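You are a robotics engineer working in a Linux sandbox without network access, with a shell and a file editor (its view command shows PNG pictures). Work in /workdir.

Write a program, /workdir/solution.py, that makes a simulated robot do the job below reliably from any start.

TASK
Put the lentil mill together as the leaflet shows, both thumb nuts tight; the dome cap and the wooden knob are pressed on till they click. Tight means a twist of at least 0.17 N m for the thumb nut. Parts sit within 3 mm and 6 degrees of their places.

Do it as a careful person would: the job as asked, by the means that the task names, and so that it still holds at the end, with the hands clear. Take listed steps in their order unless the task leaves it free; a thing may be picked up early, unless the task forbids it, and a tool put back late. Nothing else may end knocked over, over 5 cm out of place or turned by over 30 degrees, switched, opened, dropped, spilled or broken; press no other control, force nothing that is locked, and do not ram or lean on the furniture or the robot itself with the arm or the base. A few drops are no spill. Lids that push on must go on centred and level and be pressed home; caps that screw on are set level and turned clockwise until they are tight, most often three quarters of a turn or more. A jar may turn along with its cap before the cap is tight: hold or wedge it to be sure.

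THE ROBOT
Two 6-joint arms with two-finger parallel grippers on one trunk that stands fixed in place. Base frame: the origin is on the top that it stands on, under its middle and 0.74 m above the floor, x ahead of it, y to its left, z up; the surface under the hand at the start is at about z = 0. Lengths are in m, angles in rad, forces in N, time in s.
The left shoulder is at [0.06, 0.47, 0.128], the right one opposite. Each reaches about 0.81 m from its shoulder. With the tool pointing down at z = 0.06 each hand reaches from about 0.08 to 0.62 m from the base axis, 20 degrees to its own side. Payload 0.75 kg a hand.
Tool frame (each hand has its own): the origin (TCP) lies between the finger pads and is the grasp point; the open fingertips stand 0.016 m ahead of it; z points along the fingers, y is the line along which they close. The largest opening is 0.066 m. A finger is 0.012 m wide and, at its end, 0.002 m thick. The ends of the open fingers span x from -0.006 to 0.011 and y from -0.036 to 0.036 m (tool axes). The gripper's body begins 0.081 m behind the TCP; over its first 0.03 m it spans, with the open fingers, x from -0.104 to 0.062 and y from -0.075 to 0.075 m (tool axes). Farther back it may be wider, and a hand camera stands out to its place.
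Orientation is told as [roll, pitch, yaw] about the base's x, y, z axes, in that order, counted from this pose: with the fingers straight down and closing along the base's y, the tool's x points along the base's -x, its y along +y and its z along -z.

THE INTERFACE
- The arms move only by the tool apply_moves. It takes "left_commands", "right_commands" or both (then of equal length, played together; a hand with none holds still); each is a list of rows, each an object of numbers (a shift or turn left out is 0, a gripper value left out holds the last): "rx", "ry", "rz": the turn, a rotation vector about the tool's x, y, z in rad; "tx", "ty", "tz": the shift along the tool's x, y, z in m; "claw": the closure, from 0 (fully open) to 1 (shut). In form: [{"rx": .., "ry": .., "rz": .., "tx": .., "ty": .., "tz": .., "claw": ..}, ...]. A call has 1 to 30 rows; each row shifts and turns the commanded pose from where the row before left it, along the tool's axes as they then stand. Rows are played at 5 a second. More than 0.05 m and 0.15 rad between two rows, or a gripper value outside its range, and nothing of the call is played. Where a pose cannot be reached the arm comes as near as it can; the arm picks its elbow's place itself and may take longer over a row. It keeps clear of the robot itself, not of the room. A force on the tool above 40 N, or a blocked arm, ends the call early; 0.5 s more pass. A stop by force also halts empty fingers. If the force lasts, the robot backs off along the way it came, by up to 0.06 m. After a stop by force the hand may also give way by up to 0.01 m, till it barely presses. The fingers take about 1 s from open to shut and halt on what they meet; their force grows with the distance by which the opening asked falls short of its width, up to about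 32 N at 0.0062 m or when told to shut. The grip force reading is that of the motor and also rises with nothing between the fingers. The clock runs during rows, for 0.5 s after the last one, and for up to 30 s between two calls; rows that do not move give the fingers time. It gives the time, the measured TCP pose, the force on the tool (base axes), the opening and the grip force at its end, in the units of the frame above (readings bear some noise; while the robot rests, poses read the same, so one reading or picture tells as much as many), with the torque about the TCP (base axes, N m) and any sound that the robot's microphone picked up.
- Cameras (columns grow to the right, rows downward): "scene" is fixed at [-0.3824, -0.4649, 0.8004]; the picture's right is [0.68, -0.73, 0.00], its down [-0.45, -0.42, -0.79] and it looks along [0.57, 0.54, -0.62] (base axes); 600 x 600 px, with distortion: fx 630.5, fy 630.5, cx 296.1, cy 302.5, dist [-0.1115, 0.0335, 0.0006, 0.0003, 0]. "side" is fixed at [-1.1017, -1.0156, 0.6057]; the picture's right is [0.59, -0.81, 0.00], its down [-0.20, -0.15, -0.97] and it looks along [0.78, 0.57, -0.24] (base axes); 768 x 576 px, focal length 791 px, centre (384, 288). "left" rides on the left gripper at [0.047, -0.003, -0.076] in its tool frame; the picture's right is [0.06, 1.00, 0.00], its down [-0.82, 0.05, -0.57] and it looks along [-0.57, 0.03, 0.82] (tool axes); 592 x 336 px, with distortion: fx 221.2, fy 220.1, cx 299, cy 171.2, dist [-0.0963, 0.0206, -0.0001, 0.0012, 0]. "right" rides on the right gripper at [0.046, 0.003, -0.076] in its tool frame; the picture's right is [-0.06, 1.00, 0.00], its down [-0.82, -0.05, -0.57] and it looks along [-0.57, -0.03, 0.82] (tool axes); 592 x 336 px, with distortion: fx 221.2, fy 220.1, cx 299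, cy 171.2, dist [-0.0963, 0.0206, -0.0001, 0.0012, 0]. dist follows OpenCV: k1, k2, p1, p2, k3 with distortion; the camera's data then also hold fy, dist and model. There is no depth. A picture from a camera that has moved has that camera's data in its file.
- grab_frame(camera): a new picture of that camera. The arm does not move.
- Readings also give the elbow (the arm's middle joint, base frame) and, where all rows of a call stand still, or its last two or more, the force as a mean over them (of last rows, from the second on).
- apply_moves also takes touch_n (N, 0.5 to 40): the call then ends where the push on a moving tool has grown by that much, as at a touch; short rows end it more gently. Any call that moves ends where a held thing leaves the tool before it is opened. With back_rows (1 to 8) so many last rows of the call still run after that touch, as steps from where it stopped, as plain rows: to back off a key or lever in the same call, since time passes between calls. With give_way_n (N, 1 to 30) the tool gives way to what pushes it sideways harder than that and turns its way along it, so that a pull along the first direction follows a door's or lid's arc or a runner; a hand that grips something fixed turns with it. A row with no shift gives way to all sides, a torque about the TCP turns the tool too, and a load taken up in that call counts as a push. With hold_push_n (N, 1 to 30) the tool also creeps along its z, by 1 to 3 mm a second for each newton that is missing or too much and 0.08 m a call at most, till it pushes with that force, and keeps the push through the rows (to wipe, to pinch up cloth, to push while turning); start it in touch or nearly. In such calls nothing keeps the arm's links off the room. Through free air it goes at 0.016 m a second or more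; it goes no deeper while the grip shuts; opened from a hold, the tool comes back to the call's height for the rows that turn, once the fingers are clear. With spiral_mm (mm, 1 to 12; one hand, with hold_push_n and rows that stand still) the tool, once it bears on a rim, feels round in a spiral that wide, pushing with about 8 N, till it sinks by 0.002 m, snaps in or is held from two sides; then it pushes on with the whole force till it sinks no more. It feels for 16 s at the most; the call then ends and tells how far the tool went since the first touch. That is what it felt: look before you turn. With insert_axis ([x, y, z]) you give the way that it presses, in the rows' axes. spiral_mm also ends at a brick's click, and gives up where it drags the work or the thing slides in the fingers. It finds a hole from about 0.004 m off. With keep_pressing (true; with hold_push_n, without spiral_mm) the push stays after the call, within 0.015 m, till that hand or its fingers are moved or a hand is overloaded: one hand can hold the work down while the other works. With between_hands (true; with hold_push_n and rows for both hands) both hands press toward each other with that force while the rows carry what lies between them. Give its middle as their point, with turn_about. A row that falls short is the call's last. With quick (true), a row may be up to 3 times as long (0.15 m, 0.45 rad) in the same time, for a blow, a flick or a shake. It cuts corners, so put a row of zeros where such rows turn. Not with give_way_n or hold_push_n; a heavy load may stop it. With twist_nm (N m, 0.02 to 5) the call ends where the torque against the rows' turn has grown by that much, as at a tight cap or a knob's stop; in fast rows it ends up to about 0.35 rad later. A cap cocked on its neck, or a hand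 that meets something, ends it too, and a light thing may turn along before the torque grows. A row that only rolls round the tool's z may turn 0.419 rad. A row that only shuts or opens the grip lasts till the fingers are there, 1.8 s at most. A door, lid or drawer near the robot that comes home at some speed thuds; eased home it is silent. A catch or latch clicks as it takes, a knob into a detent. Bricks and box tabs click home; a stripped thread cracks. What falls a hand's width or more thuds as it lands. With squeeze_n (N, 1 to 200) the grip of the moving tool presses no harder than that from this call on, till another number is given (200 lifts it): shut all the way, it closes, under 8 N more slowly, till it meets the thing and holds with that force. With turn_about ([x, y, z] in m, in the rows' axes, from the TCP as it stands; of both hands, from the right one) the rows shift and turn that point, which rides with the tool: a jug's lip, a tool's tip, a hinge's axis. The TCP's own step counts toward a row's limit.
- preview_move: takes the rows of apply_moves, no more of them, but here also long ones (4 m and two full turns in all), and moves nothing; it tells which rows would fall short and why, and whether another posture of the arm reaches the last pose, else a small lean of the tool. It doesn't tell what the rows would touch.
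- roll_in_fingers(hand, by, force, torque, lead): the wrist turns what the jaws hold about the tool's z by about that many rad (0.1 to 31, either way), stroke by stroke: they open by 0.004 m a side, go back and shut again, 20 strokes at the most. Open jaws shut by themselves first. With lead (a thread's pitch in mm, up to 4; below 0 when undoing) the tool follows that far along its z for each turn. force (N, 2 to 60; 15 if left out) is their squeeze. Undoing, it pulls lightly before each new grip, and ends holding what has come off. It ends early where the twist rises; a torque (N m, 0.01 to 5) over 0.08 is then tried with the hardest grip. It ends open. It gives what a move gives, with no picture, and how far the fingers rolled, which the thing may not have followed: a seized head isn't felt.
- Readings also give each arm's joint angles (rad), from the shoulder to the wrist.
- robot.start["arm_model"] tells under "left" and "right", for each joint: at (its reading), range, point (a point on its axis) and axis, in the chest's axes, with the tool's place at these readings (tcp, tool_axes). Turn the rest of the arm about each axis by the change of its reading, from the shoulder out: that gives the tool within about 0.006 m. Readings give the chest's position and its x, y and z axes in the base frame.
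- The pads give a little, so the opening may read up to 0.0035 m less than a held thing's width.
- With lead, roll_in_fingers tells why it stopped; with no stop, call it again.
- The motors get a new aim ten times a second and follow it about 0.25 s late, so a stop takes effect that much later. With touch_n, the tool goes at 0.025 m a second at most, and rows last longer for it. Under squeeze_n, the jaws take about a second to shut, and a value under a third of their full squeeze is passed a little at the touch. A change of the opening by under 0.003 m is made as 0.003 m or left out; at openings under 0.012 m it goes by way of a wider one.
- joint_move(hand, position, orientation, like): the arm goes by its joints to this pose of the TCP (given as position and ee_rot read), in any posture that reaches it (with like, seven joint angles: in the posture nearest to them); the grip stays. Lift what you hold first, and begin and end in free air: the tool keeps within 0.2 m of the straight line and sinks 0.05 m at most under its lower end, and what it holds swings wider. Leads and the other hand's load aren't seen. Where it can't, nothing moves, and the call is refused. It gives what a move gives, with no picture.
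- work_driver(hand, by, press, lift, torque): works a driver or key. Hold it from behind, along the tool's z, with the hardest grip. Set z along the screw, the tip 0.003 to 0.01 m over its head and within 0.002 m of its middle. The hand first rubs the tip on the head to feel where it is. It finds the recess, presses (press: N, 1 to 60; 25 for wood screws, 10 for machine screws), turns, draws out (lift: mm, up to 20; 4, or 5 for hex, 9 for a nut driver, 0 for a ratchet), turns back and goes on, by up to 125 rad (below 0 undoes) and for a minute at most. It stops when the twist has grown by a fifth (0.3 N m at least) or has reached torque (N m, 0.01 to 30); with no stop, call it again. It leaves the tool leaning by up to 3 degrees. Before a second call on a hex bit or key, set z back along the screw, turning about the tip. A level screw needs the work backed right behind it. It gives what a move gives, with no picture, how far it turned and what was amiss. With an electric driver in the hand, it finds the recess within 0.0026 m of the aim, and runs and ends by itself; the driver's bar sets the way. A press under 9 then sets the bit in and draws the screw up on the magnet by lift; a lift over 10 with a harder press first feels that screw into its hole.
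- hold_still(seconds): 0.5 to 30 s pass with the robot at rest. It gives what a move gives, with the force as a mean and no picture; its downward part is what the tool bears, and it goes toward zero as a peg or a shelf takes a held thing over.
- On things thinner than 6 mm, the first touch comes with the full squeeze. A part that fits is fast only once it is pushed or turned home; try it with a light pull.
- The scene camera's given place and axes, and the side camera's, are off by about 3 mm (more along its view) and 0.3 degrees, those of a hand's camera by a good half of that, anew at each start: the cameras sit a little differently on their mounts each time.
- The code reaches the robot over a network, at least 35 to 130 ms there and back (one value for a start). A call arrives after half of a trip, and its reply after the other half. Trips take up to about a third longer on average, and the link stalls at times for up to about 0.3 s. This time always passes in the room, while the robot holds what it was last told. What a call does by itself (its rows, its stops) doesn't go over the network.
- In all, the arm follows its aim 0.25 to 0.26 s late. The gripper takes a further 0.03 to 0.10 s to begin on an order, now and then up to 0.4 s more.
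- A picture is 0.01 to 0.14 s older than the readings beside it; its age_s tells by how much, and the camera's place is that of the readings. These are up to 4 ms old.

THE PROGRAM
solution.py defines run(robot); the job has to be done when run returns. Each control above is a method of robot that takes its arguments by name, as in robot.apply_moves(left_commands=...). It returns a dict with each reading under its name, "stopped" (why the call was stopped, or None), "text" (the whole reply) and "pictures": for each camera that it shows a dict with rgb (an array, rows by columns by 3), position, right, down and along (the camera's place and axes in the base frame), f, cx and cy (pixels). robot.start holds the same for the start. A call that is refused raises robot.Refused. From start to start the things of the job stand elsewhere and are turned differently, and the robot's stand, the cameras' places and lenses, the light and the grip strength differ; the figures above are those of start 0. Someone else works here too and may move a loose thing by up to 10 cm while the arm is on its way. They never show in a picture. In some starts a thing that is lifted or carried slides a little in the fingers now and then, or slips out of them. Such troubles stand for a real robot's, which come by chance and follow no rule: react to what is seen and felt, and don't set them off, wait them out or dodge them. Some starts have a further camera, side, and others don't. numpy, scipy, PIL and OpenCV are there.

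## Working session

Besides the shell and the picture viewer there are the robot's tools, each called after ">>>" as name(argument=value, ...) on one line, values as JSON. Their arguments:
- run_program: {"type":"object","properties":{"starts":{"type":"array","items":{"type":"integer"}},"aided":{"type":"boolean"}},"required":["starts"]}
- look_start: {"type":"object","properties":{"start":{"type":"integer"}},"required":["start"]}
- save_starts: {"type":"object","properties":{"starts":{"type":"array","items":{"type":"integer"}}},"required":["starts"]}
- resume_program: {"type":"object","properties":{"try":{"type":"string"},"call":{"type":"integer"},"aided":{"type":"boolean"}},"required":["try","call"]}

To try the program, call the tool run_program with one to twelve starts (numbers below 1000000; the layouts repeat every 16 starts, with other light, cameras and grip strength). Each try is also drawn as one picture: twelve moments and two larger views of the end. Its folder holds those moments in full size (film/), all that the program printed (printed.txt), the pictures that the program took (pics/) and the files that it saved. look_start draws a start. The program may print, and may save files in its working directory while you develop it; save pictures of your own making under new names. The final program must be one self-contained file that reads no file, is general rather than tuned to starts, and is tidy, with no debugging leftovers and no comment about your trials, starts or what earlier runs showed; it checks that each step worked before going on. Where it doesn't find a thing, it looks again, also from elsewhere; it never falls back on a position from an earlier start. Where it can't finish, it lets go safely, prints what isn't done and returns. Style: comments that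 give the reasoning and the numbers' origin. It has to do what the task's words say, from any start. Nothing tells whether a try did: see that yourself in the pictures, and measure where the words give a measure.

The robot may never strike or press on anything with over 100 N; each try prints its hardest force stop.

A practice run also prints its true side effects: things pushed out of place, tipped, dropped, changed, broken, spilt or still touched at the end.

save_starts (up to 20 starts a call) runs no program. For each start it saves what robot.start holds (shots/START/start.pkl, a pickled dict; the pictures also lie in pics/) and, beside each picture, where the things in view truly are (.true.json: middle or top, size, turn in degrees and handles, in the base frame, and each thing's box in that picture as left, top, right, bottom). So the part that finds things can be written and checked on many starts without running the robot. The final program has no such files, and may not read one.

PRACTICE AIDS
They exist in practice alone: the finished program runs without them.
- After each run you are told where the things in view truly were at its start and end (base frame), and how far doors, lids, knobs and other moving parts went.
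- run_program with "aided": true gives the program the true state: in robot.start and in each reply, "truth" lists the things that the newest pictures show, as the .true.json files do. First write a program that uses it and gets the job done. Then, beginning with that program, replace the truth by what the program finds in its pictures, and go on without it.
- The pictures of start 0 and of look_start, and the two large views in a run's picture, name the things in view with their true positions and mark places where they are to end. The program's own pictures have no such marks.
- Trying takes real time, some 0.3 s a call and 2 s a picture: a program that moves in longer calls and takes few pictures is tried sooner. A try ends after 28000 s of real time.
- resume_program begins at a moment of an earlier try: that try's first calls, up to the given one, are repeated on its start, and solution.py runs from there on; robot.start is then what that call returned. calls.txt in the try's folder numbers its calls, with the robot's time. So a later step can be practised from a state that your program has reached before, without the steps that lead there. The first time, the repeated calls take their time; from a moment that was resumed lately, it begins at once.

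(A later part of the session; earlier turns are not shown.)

```bash
cd /workdir && ls && wc -l src/*.py e6.py devlog.py && cat build.sh && for s in 0 8 15 5; do echo == $s; tail -n 12 runs/007_start$s/dev.txt; done
```

```text
bias.py
big.py
build.sh
dev.py
devlog.py
e1.py
e2.py
e3.py
e4.py
e5.py
e6.py
fing1.py
fr1.py
fr2.py
k_fit.py
kin0.py
lib0.py
lib1.py
m_fit.py
m_fit2.py
m_try.py
mill_all.py
mill_xy.py
noise.py
pics
pm.py
runs
shots
sim.py
solution.py
src
start0
t1.py
t2.py
t3.py
t4.py
tab.py
tmp
vw.py
  249 src/a_geom.py
  145 src/b_models.py
  190 src/c_vision.py
   81 src/d_kin.py
   84 src/e_rig.py
  183 src/f_arm.py
  157 src/g_plan.py
  122 src/i_hand.py
  286 src/j_job.py
   30 e6.py
   29 devlog.py
 1556 total
#!/bin/sh
cat src/[a-y]_*.py devlog.py $1 > solution.py
== 0
   #2 mill 0.57 904 [-1.6  4.   2.5 10.7 -1.9 20.6] 
   !! 
== 8
   #2 mill 0.27 899 [ -4.9 -16.3 -22.8 -31.5  88.6 -28.5] 
   !! 
== 15
   #2 mill 0.56 916 [  3.9  -2.9  -6.8 -43.  -44.   50.8] 
   !! 
== 5
   #2 mill 0.52 917 [ 10.6  -6.5  -6.8 -44.5 -60.8  38.9] 
   !! 
```

```bash
cd /workdir && cat src/f_arm.py src/g_plan.py
```

```text
# ----------------------------------------------------------------------------
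# Moving an arm
# ----------------------------------------------------------------------------

class Trouble(Exception):
    """A step did not go as it should."""


FULL_OPENING = 0.066
# A moving joint trails its aim by BAND (rad) for its friction, and by DROOP for the arm's weight.
BAND = np.array([4.5, 12.0, 7.0, 3.0, 3.0, 5.0]) * 1e-3
DROOP = np.array([0.0, -9.0, 5.0, 0.0, -3.0, 0.0]) * 1e-3


def lifted(pose, height):
    return nudge(pose, np.r_[0, 0, height, 0, 0, 0])


class Arm:
    """One arm. Goals are true poses; aim is the commanded pose, in the terms of the readings."""

    def __init__(self, robot, side, rig):
        self.robot, self.side, self.rig, self.chain = robot, side, rig, rig.chains[side]
        self.note(robot.start)
        self.home = self.q
        self.held = self.grip = None   # the part in the fingers, and its pose in the tool's frame
        self.trim = DROOP.copy()       # what the aim needs beyond the friction, learnt on the spot
        self.lose_aim()

    def note(self, reply):
        self.reply = reply
        joints = read_joints(reply, self.side)
        # The pose is read with more digits than the joints are.
        q = self.chain.solve(read_pose(reply, self.side), joints)
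        self.q = q if q is not None and np.abs(q - joints).max() < 0.02 else joints
        self.opening = reply[self.side + '_opening']
        self.force = np.array(reply.get(self.side + '_mean force', reply[self.side + '_wrist_force']), float)

    @property
    def pose(self):
        return self.rig.tool(self.side, self.q)

    def rough(self, goal):
        """Readings for a true pose, good to a millimetre or two, or None if out of reach."""
        q = self.chain.outline(goal)
        if q is None:
            return None
        q -= self.rig.errors(self.side)[:6]
        low, high = self.chain.range.T
        # The arm is straight at an elbow reading of 0.2; near that it is too weak outward.
        good = (q > low + 0.04).all() and (q < high - 0.04).all() and q[2] > 0.42 and q[4] > 0.15 and abs(q[3]) < 1.6
        return q if good else None

    def need(self, goal):
        """The exact readings for a true pose."""
        q = self.rough(goal)
        if q is not None:
            offsets = self.rig.offsets(self.side, q)
            q = self.chain.solve(goal, q + offsets)
        if q is None:
            raise Trouble('a pose is out of reach')
        return q - offsets

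    def play(self, path, width=None, **options):
        """Sends the aim through path (joint readings), one row each."""
        for first in range(0, len(path), 30):
            rows = []
            for q in path[first:first + 30]:
                aim = self.chain.forward(q)
                step = inverse(self.aim) @ aim
                row = dict(zip(('tx', 'ty', 'tz', 'rx', 'ry', 'rz'),
                               map(float, np.r_[step[:3, 3], turn_vector(step[:3, :3])])))
                if width is not None:
                    row['claw'] = float(np.clip(1 - width / FULL_OPENING, 0, 1))
                rows.append(row)
                self.aim, self.aim_q = aim, q
            self.note(self.robot.apply_moves(**{self.side + '_commands': rows}, **options))
            log_move(self, path[first:first + 30], width)  # DEV
            if self.reply['stopped'] or 'out of reach' in self.reply['text']:
                self.lose_aim()
                raise Trouble(self.reply['stopped'] or 'a move fell short')

    def lose_aim(self):
        """After a call that moved the aim by itself: it lies about where the arm is."""
        self.aim_q = self.q
        self.aim, self.aim_known = self.chain.forward(self.q), False

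    def regain_aim(self):
        """Rows only shift the aim; a joint move, in free air, sets it outright."""
        if not self.aim_known:
            q = self.q + DROOP
            aim = self.chain.forward(q)
            angles = Rotation.from_matrix(aim[:3, :3] @ HAND_DOWN).as_euler('xyz')
            self.note(self.robot.joint_move(hand=self.side, position=aim[:3, 3].tolist(), orientation=angles.tolist(),
                                            like=np.insert(q, 2, 0.0).tolist()))
            self.aim, self.aim_q, self.aim_known, self.trim = aim, q, True, DROOP.copy()

    def pace(self, path, speed):
        """Rows along a path of joint readings: at most speed (m/s), eased at both ends."""
        path = np.array(path)
        poses = [self.chain.forward(q) for q in path]
        steps = np.array([gap(b, a) for a, b in zip(poses, poses[1:])])
        # In rows: 5 a second, each turning 0.12 rad at most (the limit is 0.15).
        length = np.r_[0, np.cumsum(np.maximum(np.linalg.norm(steps[:, :3], axis=1) / (speed / 5),
                                               np.linalg.norm(steps[:, 3:], axis=1) / 0.12) + 1e-9)]
        whole = max(1, int(np.ceil(length[-1])))
        shares = np.cumsum([0.5] + [1.0] * (whole - 1) + [0.35, 0.15] if whole > 1 else [0.7, 0.3])
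        return np.array([np.interp(shares / shares[-1] * length[-1], length, column) for column in path.T]).T

    def swing(self, stops, speed=0.2, width=None):
        """Goes through the readings in stops, in straight lines of the joints."""
        corners = [self.aim_q] + [q + DROOP for q in stops]
        path = np.vstack([corners[0]] + [np.linspace(a, b, 12)[1:] for a, b in zip(corners, corners[1:])])
        self.trim = DROOP.copy()
        self.play(list(self.pace(path, speed)) + [path[-1]] * 2, width)

    def line(self, start, goal):
        """The readings along a straight line between two true poses."""
        step = gap(goal, start)
        count = 2 + int(np.linalg.norm(step[:3]) / 0.01 + np.linalg.norm(step[3:]) / 0.1)
        path = np.array([self.need(nudge(start, share * step)) for share in np.linspace(0, 1, count)])
        if np.abs(np.diff(path, axis=0)).max() > 1:
            raise Trouble('a line leads across the end of the wrist\'s range')
        return path

    def glide(self, goal, speed=0.05, start=None, width=None, rest=1):
        """Goes straight to goal. Each joint's aim leads by its friction, so that all set off together."""
        path = self.line(self.pose if start is None else start, goal)
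        rows = self.pace(path, speed)
        heading = np.diff(np.vstack([path[0], rows]), axis=0) / np.linalg.norm(
            np.diff(np.vstack([path[0], rows]), axis=0), axis=1, keepdims=True).clip(1e-9)
        # A joint that has next to no way to go gets no lead, and stays where it sticks.
        lead = BAND * np.clip(heading * np.linalg.norm(path[-1] - path[0]) / 0.002, -1, 1)
        rows = list(rows + lead + self.trim)
        self.play(rows + rows[-1:] * rest, width)

    def miss(self, goal, point):
        """Where point (tool's frame) should be, less where it is."""
        return apply(goal, point) - apply(self.pose, point)

    def settle(self, goal, point, tolerance, tries=8):
        """Brings point (tool's frame) sideways within tolerance of where goal has it.

        Sticking joints cannot make tiny steps, but they repeat a longer one well. So the arm backs off
        upward and comes in again the same way, with its last miss added to the aim.
        """
        q = self.need(goal)
        rising = np.sign(self.chain.jacobian(q)[1][2])
        away = np.where([0, 1, 1, 0, 0, 0], rising, 1.0)
        for attempt in range(tries):
            far, near = q + self.trim + away * (BAND + 0.008), q + self.trim - away * BAND
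            first = list(self.pace([self.aim_q, far], 0.08))
            self.play(first + [far + (near - far) * s for s in (0.5, 0.7, 0.85, 1.0, 1.0)] + [near + away * BAND / 2])
            miss = self.miss(goal, point)
            log('   settle', attempt, miss * 1e3, (q - self.q) * 1e3)  # DEV
            self.trim += (q - self.q).clip(-0.015, 0.015) * (1.0 if attempt == 0 else 0.6)
            if np.hypot(*miss[:2]) < tolerance and abs(miss[2]) < 1.2 * MM:
                return True
        return False

    def dip(self, depth, speed=0.01):
        """Lowers the tool by the shoulder alone: level with the shoulder, that is straight down,
        and the other joints stay stuck just where they were set."""
        rate = self.chain.jacobian(self.q)[1][2, 1]
        start, end = self.aim_q.copy(), self.aim_q.copy()
        start[1] = self.q[1] + self.trim[1] - np.sign(rate) * BAND[1]
        end[1] = start[1] - depth / rate
        self.play(list(np.linspace(start, end, 2 + int(depth / speed * 5))[1:]) + [end])

    def fingers(self, width):
        self.play([self.aim_q] * 3, width)

    def look(self):
        reply = self.robot.grab_frame(camera=self.side)
        shot = Shot(reply['pictures'][self.side])
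        shot.truth = note_truth(reply)  # DEV
        q = self.chain.solve(shot.pose @ inverse(self.rig.mounts[self.side]), self.q)
        self.q = self.q if q is None else q
        shot.side, shot.q, shot.opening = self.side, self.q, self.opening
        self.rig.place(shot)
        return shot


# ----------------------------------------------------------------------------
# Room for the hand, and ways to hold a part
# ----------------------------------------------------------------------------

def hull_planes(corners):
    return np.unique(ConvexHull(np.array(corners) * MM).equations.round(6), axis=0)


def box_corners(x, y, z):
    return [(a, b, c) for a in x for b in y for c in z]


# Convex pieces of the gripper (mm, tool's frame; a finger's y counts outward from its pad).
FINGER_TIP = np.array([(-4, 0, 16), (8, 0, 16)]) * MM
FINGER_SOLIDS = [hull_planes(box_corners((-4, 8), (0, 2.5), (16.5,)) + box_corners((-6, 11), (0, 5), (6,))
                             + box_corners((-22, 18), (0, 32), (-44,))),
                 hull_planes(box_corners((-22, 25), (0, 33), (-44,)) + box_corners((-27, 25), (0, 51), (-52, -81)))]
BODY_CORNERS = box_corners((-104, 62), (-75, 75), (-81, -130))
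BODY_SOLIDS = [hull_planes(BODY_CORNERS), hull_planes(box_corners((30, 66), (-25, 25), (-68, -110)))]


def outside(planes, points):
    """At least how far the nearest of points (3 by n) lies outside a convex solid."""
    return (planes[:, :3] @ points + planes[:, 3:]).max(0).min(initial=1.0)


def room(tool, opening, points, load=None):
    """The least gap between points and the hand at tool; load is a held part's hull in the tool's frame."""
    local = tool[:3, :3].T @ (points - tool[:3, 3]).T
    local = local[:, (local[0] ** 2 + local[1] ** 2 < 0.15 ** 2) & (local[2] < (0.04 if load is None else 0.13))]
    folded = np.array([local[0], np.abs(local[1]) - opening / 2, local[2]])
    gaps = [outside(planes, folded) for planes in FINGER_SOLIDS] + [outside(planes, local) for planes in BODY_SOLIDS]
    gaps.append(apply(tool, np.array(BODY_CORNERS) * MM)[:, 2].min())   # the table
    return min(gaps + ([] if load is None else [outside(load, local)]))


def grip_pose(kind, spin, pitch, roll=0.0):
    """The tool in the part's frame. A nut is held on the wrist's axis, all else in the middle of the pads."""
    R = hand_axes(spin, pitch, roll)
    tool = frame(kind.hold - R @ (0 if kind is NUT else 2 * MM, 0, 9 * MM), R)
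    return lifted(tool, max(0.0, kind.floor - apply(tool, FINGER_TIP)[:, 2].min()))


def spins_of(kind):
    return np.arange(24) * np.pi / 12 if kind.spins is None else np.array(kind.spins)


# Leans of the hand about its closing axis, in the order tried: upright is best, leaning reaches farther.
PITCHES = (0.0, -0.2, 0.2, -0.35, 0.35, -0.5, 0.5, -0.65, -0.8)

# The robot's camera post stands on the base's origin and leans back.
POST = np.array([(r * np.cos(a) - 0.2 * z, r * np.sin(a), z) for a in np.arange(0, 6.2, np.pi / 8)
                 for r, z in [(0.055, 0.02), (0.055, 0.04)] + [(0.03, z) for z in np.arange(0.06, 0.5, 0.02)]])

# The leaflet is a board 0.42 m wide that leans back 0.186 m over its 0.265 m; origin on its lower edge.
LEAFLET_CLOUD = np.array([(0.186 * s, y, 0.265 * s) for s in np.linspace(0, 1, 25)
                          for y in np.linspace(-0.21, 0.21, 31)])
MILL_CLOUD = np.vstack([MILL.cloud(), lattice((FRONT * MM, -FRONT * MM), (-0.085, 0.085), DECK * MM)])
BLOCK_CLOUD = BLOCK.cloud()
# Another job's tools and boxes lie at the right, from 0.37 m beside the mill on; none is over 0.06 m high.
NEIGHBOURS = lattice((-0.2, 0.2), (-0.45, -0.37), 0.06, 0.015)
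WALL_Y = 0.50   # the room's wall, from the mill, less a margin


class Part:
    def __init__(self, kind, place):
        self.kind, self.place = kind, place
        self.state = 'loose'   # or 'held', or 'fitted'

    @property
    def cloud(self):
        return apply(self.place, self.kind.cloud)


class Bench:
    """What stands where, and how the arms get about among it."""

    def __init__(self, rig):
        self.rig, self.parts, self.leaflet, self.block = rig, [], None, None

    def clutter(self, without=(), more=()):
        clouds = [apply(self.rig.mill, np.vstack([MILL_CLOUD, NEIGHBOURS])), POST, *more]
        clouds += [part.cloud for part in self.parts if part.state != 'held' and part not in without]
        if self.leaflet is not None:
            clouds.append(apply(self.leaflet, LEAFLET_CLOUD))
        if self.block is not None:
            clouds.append(apply(self.block, BLOCK_CLOUD))
        return np.vstack(clouds)

    def off_wall(self, arm, q):
        """The upper arm (0.3 m long, some 0.06 by 0.1 m thick) leans back toward the wall when the hand is near."""
        reach = (0.3 * np.sin(-q[1]) + 0.03) * np.sin(q[0]) + 0.05 * abs(np.cos(q[0]))
        return self.rig.mill[1, 3] + WALL_Y - arm.chain.shoulder[1] - reach

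    def strain(self, arm, tool, opening, clutter, rise):
        """How ill a pose suits, with a straight way up by rise: 0 at best, infinite if it can't be had."""
        q, above = arm.rough(tool), arm.rough(lifted(tool, rise))
        if q is None or above is None or min(self.off_wall(arm, q), self.off_wall(arm, above)) < 0:
            return np.inf
        # What lies lower than the fingertips is no matter.
        clutter = clutter[clutter[:, 2] > apply(tool, FINGER_TIP)[:, 2].min() - 1.2 * MM]
        gaps = 1.0
        for share in (0, 0.5, 1):
            gaps = min(gaps, room(lifted(tool, rise * share), opening, clutter))
            if gaps < 1.5 * MM:
                return np.inf
        return 3 * max(0.0, 1 - gaps / 0.009) ** 2 + 0.02 * q[5] ** 4 + 5 * max(0.0, 0.8 - above[2])

    def cruising(self, arm, q):
        """A posture high over everything, near the readings q."""
        away = (self.rig.tool(arm.side, q)[:3, 3] - arm.chain.shoulder) * (1, 1, 0)
        spot = arm.chain.shoulder + unit(away) * np.clip(np.linalg.norm(away), 0.35, 0.46)
        return np.r_[arm.rough(frame([*spot[:2], 0.25], hand_axes(np.arctan2(away[1], away[0]))))[:5], q[5]]

    def route(self, arm, goal, opening):
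        """Stops (joint readings) on a free way to the readings goal."""
        clutter, load = self.clutter(), None
        if arm.held:
            corners = apply(arm.grip, arm.held.kind.cloud)
            load = ConvexHull(corners).equations

        def freedom(q):
            tool = self.rig.tool(arm.side, q)
            low = apply(tool, corners if arm.held else FINGER_TIP)[:, 2].min()
            return min(room(tool, opening, clutter, load), low, self.off_wall(arm, q) + 0.02)

        def detours(q):
            up = arm.rough(lifted(self.rig.tool(arm.side, q), 0.04))
            high = self.cruising(arm, q)
            return [way for way in ([], [up], [high], [up, high]) if all(stop is not None for stop in way)]

        ends = [(self.rig.tool(arm.side, q)[:3, 3], freedom(q)) for q in (arm.q, goal)]
        ways = [out + back[::-1] + [goal] for out in detours(arm.q) for back in detours(goal)]
        best = (-np.inf, None)
        for way in sorted(ways, key=lambda way: np.abs(np.diff([arm.q] + way, axis=0))[:, :3].sum() + 0.01 * len(way)):
            spare = np.inf
            for a, b in zip([arm.q] + way, way):
                for q in np.linspace(a, b, 2 + int(np.abs(b - a).max() / 0.04))[1:]:
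                    if spare > best[0]:
                        # 20 mm all the way, but near an end no more than there is at that end.
                        at = self.rig.tool(arm.side, q)[:3, 3]
                        wanted = min([0.02] + [free - 0.002 + 0.2 * np.linalg.norm(at - end) for end, free in ends])
                        spare = min(spare, freedom(q) - wanted)
            if spare >= 0:
                return way
            best = max(best, (spare, way), key=lambda pair: pair[0])
        log('   tight route', best[0] * 1e3)  # DEV
        if best[0] < -0.012:
            raise Trouble('no free way for the hand')
        return best[1]

    def travel(self, arm, tool, width=None):
        goal = tool if tool.ndim == 1 else arm.need(tool)
        arm.regain_aim()
        arm.swing(self.route(arm, goal, max(arm.opening, width or 0)), width=width)
```

```bash
cd /workdir && cat src/i_hand.py src/j_job.py
```

```text
# ----------------------------------------------------------------------------
# Taking a part, and putting it down
# ----------------------------------------------------------------------------

def upright(pose, height=None):
    return frame([*pose[:2, 3], pose[2, 3] if height is None else height], yaw=yaw_of(pose))


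class Handling(Bench):
    """Picking up and setting down, each checked by eye and by the fingers' opening."""

    def __init__(self, robot):
        super().__init__(Rig(robot.start))
        self.robot = robot
        self.left, self.right = (Arm(robot, side, self.rig) for side in SIDES)

    def screens(self, shot, without=None, arm=None):
        """The things that may hide another in a shot, with their poses in the camera's frame."""
        back = inverse(shot.pose)
        things = [(part.kind.model, back @ part.place) for part in self.parts
                  if part.state == 'fitted' and part is not without]
        if arm is not None and arm.held not in (None, without):
            things.append((arm.held.kind.model, back @ shot.tool @ arm.grip))
        return things + ([] if without is None else [(MILL, back @ self.rig.mill)])

    def sight_loose(self, shot, part, reach):
        """Fits a part that stands on the table, within reach px of where it is thought to be."""
        kind = part.kind
        model = Model(*kind.model.shapes, *BLOCK.shapes) if kind is SPINDLE else kind.model
        guess = upright(part.place, kind.rest)
        turns = (0.0,) if not kind.fold else (0, -0.15, 0.15) if kind.fold < 4 else np.arange(8) * np.pi / 16
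        sight = seek(shot, model, [guess @ frame(yaw=t) for t in turns], belief(shot, (0.02, 0.02, 0.0012),
                     (0.004, 0.004, 0.2)), reach, self.screens(shot, part), tries=min(4, len(turns)))
        log_sight('loose', part, sight, shot)  # DEV
        return sight if sight and sight.score > 0.33 else None

    def sight_held(self, shot, arm, shift, spin):
        """Fits the held part; shift and spin are the spread of its pose along the tool's axes."""
        mount = self.rig.mount(arm.side)
        sight = Sight(shot, arm.held.kind.model, inverse(mount) @ arm.grip, belief(shot, shift, spin, mount[:3, :3]),
                      others=self.screens(shot, arm.held))
        log_sight('held', arm.held, sight, shot, gap(mount @ sight.pose, arm.grip) * 1e3)  # DEV
        return sight

    def headroom(self, kind, grip):
        """How far above its grip the hand waits: the fingertips 15 mm over the part."""
        return kind.height - apply(grip, FINGER_TIP)[:, 2].min() + 0.015

    def jaws(self, kind):
        return min(FULL_OPENING, kind.width + 0.018)

    def take_strain(self, arm, part, place, grip, clutter):
        points = np.vstack([clutter, apply(place, part.kind.cloud)]) if part.kind is not DRAWER else clutter
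        return self.strain(arm, place @ grip, self.jaws(part.kind), points, self.headroom(part.kind, grip))

    def take(self, arm, part, grip):
        """Picks up a loose part with the tool at grip (part's frame)."""
        kind, rise = part.kind, self.headroom(part.kind, grip)
        self.travel(arm, lifted(part.place @ grip, rise), self.jaws(kind))
        for reach in (24, 8):
            sight = self.sight_loose(arm.look(), part, reach)
            if sight is None:
                raise Trouble('the %s is not where it was' % kind.name)
            heading = yaw_of(part.place)
            found = sight.place
            # Of the headings that look alike, keep the one that the grip was planned for.
            spin = min(kind.turns(), key=lambda t: abs(wrap(yaw_of(found) + t - heading))) if kind.fold else 0.0
            place = found @ frame(yaw=spin)
            if kind.spins is None:
                grip = frame(yaw=heading - yaw_of(place)) @ grip
            part.place = place
            over = lifted(place @ grip, rise)
            if np.hypot(*gap(over, arm.pose)[:2]) < 0.004 and abs(gap(over, arm.pose)[5]) < 0.05:
                break
            arm.glide(over, rest=2)
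        tool = upright(part.place) @ grip
        arm.glide(tool)
        for attempt in range(3):
            miss = arm.miss(tool, (0, 0, 0.01))
            log('   at grip', miss * 1e3, gap(tool, arm.pose)[3:] * 1e3)  # DEV
            if np.abs(miss).max() < 1.3 * MM:
                break
            arm.trim += (arm.need(tool) - arm.q).clip(-0.012, 0.012)
            arm.glide(lifted(tool, 0.005), rest=0)
            arm.glide(tool)
        arm.fingers(0.0)
        log('   opening', arm.opening * 1e3, kind.width * 1e3, arm.reply[arm.side + '_finger_force'])  # DEV
        if not -0.005 < arm.opening - kind.width < 0.003:
            arm.fingers(self.jaws(kind))
            arm.glide(lifted(tool, rise))
            raise Trouble('the fingers did not close on the %s' % kind.name)
        # The fingers have centred it; it still stands on the table, which tells its height and its lean.
        shot = arm.look()
        arm.held, arm.grip, part.state = part, inverse(shot.tool) @ part.place, 'held'
        arm.grip[:3, 3] -= (0, apply(arm.grip, kind.hold)[1], 0)
        sight = self.sight_held(shot, arm, (0.002, 0.001, 0.0007), (0.005, 0.005, 0.1))
        if sight.score > 0.3:
            arm.grip = self.rig.mount(arm.side) @ sight.pose
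        if kind is SPINDLE:
            self.block = upright(part.place)
        arm.glide(lifted(arm.pose, 0.03), rest=0)

    def let_go(self, arm, state, rise, play=0.008):
        """Opens the fingers a little and draws the hand straight up."""
        part = arm.held
        part.place = arm.pose @ arm.grip
        # Take the push off first, or the hand would drop as the fingers open.
        arm.play([arm.q + arm.trim], None)
        arm.fingers(min(FULL_OPENING, part.kind.width + play))
        arm.held, part.state = None, state
        arm.glide(lifted(arm.pose, rise), rest=0)

    def set_down(self, arm, place):
        """Stands the held part on the table."""
        part, tool = arm.held, place @ inverse(arm.grip)
        self.travel(arm, lifted(tool, 0.025))
        arm.glide(lifted(tool, -0.002), speed=0.03)
        log('   set down', gap(tool, arm.pose) * 1e3)  # DEV
        self.let_go(arm, 'loose', self.headroom(part.kind, inverse(arm.grip)), play=0.012)
        part.place = upright(part.place, 0.0)


# ----------------------------------------------------------------------------
# The job
# ----------------------------------------------------------------------------

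SPINDLE_TOP = BEARING + 96
# For each part: how high over its seat it must arrive to clear what it goes onto, and the heights
# over its seat at which it meets a close fit (mm).
WAYS_IN = {SPINDLE: (32, (12,)),
           CONE: (86, (78, 66.3, 16)),
           RING: (86, (8,)),
           HOPPER: (66, (31.8, 20.1, 14.8)),
           NUT: (11.3, (11.3,)),
           COLLAR: (30, (22, 10.3)),
           CRANK: (19.7, (11.7,)),
           CAP: (8, (8,)),
           KNOB: (13.3, (13.3,))}
# The point of a part that meets its counterpart first (mm above its origin).
MOUTHS = {SPINDLE: -12, HOPPER: 26.2}
LEAN_COST = 3.0   # strain per rad of the hand's lean


class Job(Handling):

    # ---- calibration

    def sight_mill(self, shot, arm=None, reach=15):
        few = sum(side == shot.side for side, *_ in self.rig.sights) < 2
        guesses = [self.rig.mill] + [shot.pose @ nudge(inverse(shot.pose) @ self.rig.mill, np.r_[0, 0, 0, 0, 0, roll])
                                     for roll in (-0.07, 0.07) if few]
        sight = seek(shot, MILL, guesses, belief(shot, 0.02, 0.06), 45 if few else reach, self.screens(shot, None, arm))
        log_sight('mill', None, sight, shot, sight and gap(sight.place, self.rig.mill) * 1e3)  # DEV
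        if sight and sight.score > 0.45 and sight.count > 200:
            self.rig.learn(sight)
            self.rig.place(shot)

    def view(self, arm, target, yaw, pitch, distance, roll=0.0):
        """Looks at target from distance, with the hand so turned; None if it can't get there."""
        R, mount = hand_axes(yaw, pitch, roll), self.rig.mounts[arm.side]
        # The line of sight passes between the fingertips.
        tool = frame(target - R @ (unit((-0.27, 0, 0.96)) * distance + mount[:3, 3]), R)
        if self.strain(arm, tool, FULL_OPENING, self.clutter(), 0.0) > 2.5:
            return None
        self.travel(arm, tool, FULL_OPENING)
        return arm.look()

    def calibrate(self, arm, views):
        for view in views:
            shot = self.view(arm, self.rig.mill[:3, 3] + DECK * MM * UP, *view)
            if shot is not None:
                self.sight_mill(shot, arm)

    # ---- planning

    def seat_strain(self, arm, part, place, grip, clutter):
        kind = part.kind
        if kind is DRAWER:
            return max(self.strain(arm, place @ frame((x, 0, 0)) @ grip, FULL_OPENING, clutter, 0.04)
                       for x in (-0.095, -0.04))
        return self.strain(arm, place @ grip, kind.width + 0.008, clutter, WAYS_IN[kind][0] * MM + 0.015)

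    def best_grip(self, arm, part, start, end, turns, end_strain, clutter, known):
        """The best (strain, grip, place) to carry a part from start to end, there turned by one of turns.

        known keeps the strains at the start from call to call.
        """
        best = (np.inf, None, None)
        for pitch in PITCHES:
            if best[0] < LEAN_COST * abs(pitch) + 0.2:
                break
            at_end = {}
            for spin in spins_of(part.kind):
                if (pitch, spin) not in known:
                    grip = grip_pose(part.kind, spin, pitch)
                    known[pitch, spin] = LEAN_COST * abs(pitch) + self.take_strain(arm, part, start, grip, clutter), grip
                strain, grip = known[pitch, spin]
                for t in turns if strain < best[0] else ():
                    place = end @ frame(yaw=t)
                    key = round(wrap(spin + t + 1e-6), 3), 0 if part.kind.spins is None else spin
                    if key not in at_end:
                        at_end[key] = end_strain(arm, part, place, grip, clutter)
                    best = min(best, (strain + at_end[key], grip, place), key=lambda plan: plan[0])
        return best

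    def plan(self, arm, part, start, seat, more=()):
        """The best (strain, grip, place) to bring a part from start to its seat; more is what will be in the way."""
        return self.best_grip(arm, part, start, self.rig.mill @ seat, part.kind.turns(), self.seat_strain,
                              self.clutter([part], more), {})

    def spots(self, part, lane):
        """Free places on the table, those nearest to the middle between the arms first."""
        clutter = self.clutter([part], [lane])
        tree = cKDTree(clutter[clutter[:, 2] < 0.13, :2])
        places = lattice((0.14, 0.46), (-0.12, 0.42), 0.0, 0.02)
        spare = tree.query(places[:, :2])[0] - np.hypot(*part.kind.cloud.T[:2]).max()
        cost = np.linalg.norm(places - (0.22, 0.04, 0), axis=1) - 2 * np.minimum(spare, 0.05)
        spots = []
        for index in np.argsort(cost):
            if spare[index] > 0.012 and all(np.linalg.norm(places[index] - spot) > 0.035 for spot in spots):
                spots.append(places[index])
        return spots

    def plan_shift(self, part, seat, more=(), lane=np.zeros((0, 3))):
        """The best (strain, arm, grip, place) to carry a part to where the left hand can take it on from."""
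        clutter, known, best = self.clutter([part]), {self.left: {}, self.right: {}}, (np.inf,)
        for number, spot in enumerate(self.spots(part, lane)[:25]):
            if best[0] < 1 + 0.3 * number:
                break
            for arm in known:
                strain, grip, place = self.best_grip(arm, part, part.place, frame(spot), np.arange(12) * np.pi / 6,
                                                     self.take_strain, clutter, known[arm])
                if strain < best[0]:
                    strain += self.plan(self.left, part, place, seat, more)[0]
                    best = min(best, (strain, arm, grip, place), key=lambda plan: plan[0])
        return best

    def shift(self, part, plan):
        _, arm, grip, place = plan
        log('  shift', arm.side, plan[0], place[:2, 3] * 1e3)  # DEV
        self.make_way(arm)
        self.take(arm, part, grip)
        self.set_down(arm, place)

    def make_way(self, arm):
        """Sends the other arm home."""
        other = self.right if arm is self.left else self.left
        if np.abs(other.q - other.home).max() > 0.05:
            self.travel(other, other.home)

    # ---- fitting

    def take_aim(self, arm, seat):
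        """Looks at the held part and the mill together; gives the part's place."""
        shot = arm.look()
        held = self.sight_held(shot, arm, (0.001, 0.0005, 0.0005), (0.005, 0.008, 0.03))
        if held.score > 0.3:
            arm.grip = self.rig.mount(arm.side) @ held.pose
        mill = Sight(shot, MILL, inverse(shot.pose) @ self.rig.mill, belief(shot, 0.0005, 0.002),
                     others=self.screens(shot, None, arm))
        log_sight('aim', arm.held, mill, shot, gap(mill.place, self.rig.mill) * 1e3)  # DEV
        return (mill.place if mill.score > 0.35 else self.rig.mill) @ seat

    def height(self, arm, place):
        """How far the held part is above its place."""
        return (arm.pose @ arm.grip)[2, 3] - place[2, 3]

    def wiggle(self, arm, place, below, twist):
        """Circles and twists the part under a light push till it has sunk to below."""
        for radius in (0.001, 0.002, 0.003, 0.004):
            level = self.height(arm, place)
            log('   wiggle', radius * 1e3, level * 1e3, arm.force)  # DEV
            if level < below:
                return True
            down = arm.need(lifted(place, level - 0.003) @ inverse(arm.grip)) - arm.q
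            lead = BAND * np.sign(down) * (0, 1, 1, 0, 0, 0)
            rows = []
            for a in np.linspace(0, 4 * np.pi, 17):
                size = min(1.0, a, 4 * np.pi - a)
                pose = nudge(place, np.r_[size * radius * np.cos(a), size * radius * np.sin(a), level - 0.003,
                                          0, 0, twist * radius / 0.004 * np.sin(a / 2)])
                rows.append(arm.need(pose @ inverse(arm.grip)) + arm.trim + lead)
            arm.play(rows)
        return self.height(arm, place) < below

    def lower(self, arm, seat):
        """Brings the held part over its seat and through its close fits."""
        kind = arm.held.kind
        over, gates = WAYS_IN[kind]
        self.travel(arm, lifted(self.rig.mill @ seat, over * MM + 0.012) @ inverse(arm.grip))
        place = self.take_aim(arm, seat)
        # The last look and the fine setting are made in free air, just over the first thing it could touch.
        free = {CONE: 86, HOPPER: 39.8, COLLAR: 30, CRANK: 19.7}.get(kind, gates[0]) * MM + 0.003
        arm.glide(lifted(place, free) @ inverse(arm.grip), rest=2)
        place = self.take_aim(arm, seat)
        q = arm.need(lifted(place, gates[0] * MM) @ inverse(arm.grip))
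        q[1] += (free - gates[0] * MM) / arm.chain.jacobian(q)[1][2, 1]
        mouth = apply(arm.grip, (0, 0, MOUTHS.get(kind, 0) * MM))
        arm.settle(self.rig.tool(arm.side, q), mouth, 0.3 * MM)
        self.take_aim(arm, seat)  # DEV
        log('   over', gap(arm.pose @ arm.grip, place) * 1e3)  # DEV
        arm.dip(self.height(arm, place) - gates[0] * MM + 0.005)
        log('   dipped', gap(arm.pose @ arm.grip, place) * 1e3, arm.force, sound(arm))  # DEV
        return place

    def slide_on(self, arm, seat):
        kind = arm.held.kind
        place = self.lower(arm, seat)
        twist = {CONE: 0.2, HOPPER: 0.05, CRANK: 0.15, RING: 0.1}.get(kind, 0.0)
        for number, gate in enumerate(np.array(WAYS_IN[kind][1] + (0,)) * MM):
            if number:
                arm.glide(lifted(place, gate - 0.005 if gate else -0.003) @ inverse(arm.grip), speed=0.025,
                          start=lifted(place, self.height(arm, place)) @ inverse(arm.grip))
                log('   gate', gate * 1e3, gap(arm.pose @ arm.grip, place) * 1e3, arm.force, sound(arm))  # DEV
            if not self.wiggle(arm, place, gate - 0.002 if gate else 0.0015, twist):
                self.take_aim(arm, seat)  # DEV
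                raise Trouble('the %s does not go on' % kind.name)
        self.take_aim(arm, seat)  # DEV
        self.release(arm, place)

    def release(self, arm, place):
        part = arm.held
        tips = apply(arm.pose, FINGER_TIP)[:, 2].min()
        top = max([place[2, 3] + part.kind.height] + [p.cloud[:, 2].max() for p in self.parts if p.state == 'fitted'
                                                      and np.linalg.norm(p.place[:2, 3] - place[:2, 3]) < 0.04])
        self.let_go(arm, 'fitted', top - tips + 0.01)
        part.place = place

    def slide_in(self, arm, seat):
        """The drawer: its back end is set on the plinth's ledge and slid in; the rest is a push on its knob."""
        part = arm.held

        def tool(x, z):
            return place @ frame((x * MM, 0, z * MM), turn((0, 0.012, 0))) @ inverse(arm.grip)

        place = self.rig.mill @ seat
        self.travel(arm, tool(-95, 20))
        place = self.take_aim(arm, seat)
        arm.glide(tool(-91.5, 4), speed=0.03)
        arm.settle(tool(-91.5, 4), apply(arm.grip, (0.087, 0, 0)), 1.0 * MM, 4)
        place = self.take_aim(arm, seat)
        arm.glide(tool(-91.5, -0.5), speed=0.02)
        log('   on ledge', gap(arm.pose @ arm.grip, place) * 1e3, arm.force)  # DEV
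        for x0, x in ((-91.5, -80), (-80, -42)):
            arm.glide(tool(x, 0), speed=0.02, start=tool(x0, 0))
            log('   slid', x, gap(arm.pose @ arm.grip, place) * 1e3, arm.force)  # DEV
            if (inverse(place) @ arm.pose @ arm.grip)[0, 3] < (x - 6) * MM:
                self.take_aim(arm, seat)  # DEV
                raise Trouble('the drawer does not go in')
        self.let_go(arm, 'fitted', 0.05, play=0.01)

        def pusher(x, z=16):
            # Leaning by 0.3 rad, the fingers' front edges stand upright.
            return place @ frame((x * MM, 0, z * MM), hand_axes(0, -0.3)) @ frame((0.004, 0, -0.016))

        self.travel(arm, pusher(-75, 55), 0.0)
        arm.glide(pusher(-75))
        arm.glide(pusher(-17), speed=0.025)
        log('   pushed', gap(arm.pose, pusher(-22.5)) * 1e3, arm.force, sound(arm))  # DEV
        part.place = place
        arm.glide(pusher(-35), rest=0)
        arm.glide(pusher(-40, 60))

    def screw_on(self, arm, seat):
        part = arm.held
        place = self.lower(arm, seat)
        self.take_aim(arm, seat)  # DEV
        for attempt in range(4):
            arm.note(self.robot.roll_in_fingers(hand=arm.side, by=20, force=15, torque=0.25, lead=1.0))
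            arm.lose_aim()
            log('   rolled', gap(arm.pose @ arm.grip, place) * 1e3, arm.opening, brief(arm))  # DEV
            self.take_aim(arm, seat)  # DEV
            if 'twist' in arm.reply['text']:
                break
        arm.held, part.state, part.place = None, 'fitted', place
        arm.glide(lifted(arm.pose, 0.05))

    def press_on(self, arm, seat):
        part = arm.held
        place = self.lower(arm, seat)
        self.wiggle(arm, place, WAYS_IN[part.kind][1][0] * MM - 0.002, 0.0)
        for depth in (0.003, 0.01, 0.018, 0.026, 0.034):
            arm.glide(lifted(place, -depth) @ inverse(arm.grip), speed=0.02)
            log('   pressed', depth, gap(arm.pose @ arm.grip, place) * 1e3, arm.force, sound(arm))  # DEV
            if 'click' in arm.reply['text']:
                break
        self.take_aim(arm, seat)  # DEV
        self.release(arm, place)

    def step(self, kind, seat):
        part = min((p for p in self.parts if p.kind is kind and p.state == 'loose'),
                   key=lambda p: np.linalg.norm(p.place[:3, 3] - self.left.chain.shoulder))
        log('STEP', kind.name, part.place[:2, 3] * 1e3, self.left.reply['time'])  # DEV
        strain, grip, place = self.plan(self.left, part, part.place, seat)
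        if kind is not SPINDLE and strain > 1.2:
            detour = self.plan_shift(part, seat)
            if detour[0] + 0.5 < strain:
                self.shift(part, detour)
                strain, grip, place = self.plan(self.left, part, part.place, seat)
        if grip is None:
            raise Trouble('no grip suits the %s' % kind.name)
        log('  plan', strain, [np.degrees(Rotation.from_matrix((p @ grip)[:3, :3] @ HAND_DOWN).as_euler('xyz'))[1:] for p in (part.place, place)])  # DEV
        self.make_way(self.left)
        self.take(self.left, part, grip)
        fit = {DRAWER: self.slide_in, NUT: self.screw_on, CAP: self.press_on, KNOB: self.press_on}
        fit.get(kind, self.slide_on)(self.left, inverse(self.rig.mill) @ place)
```

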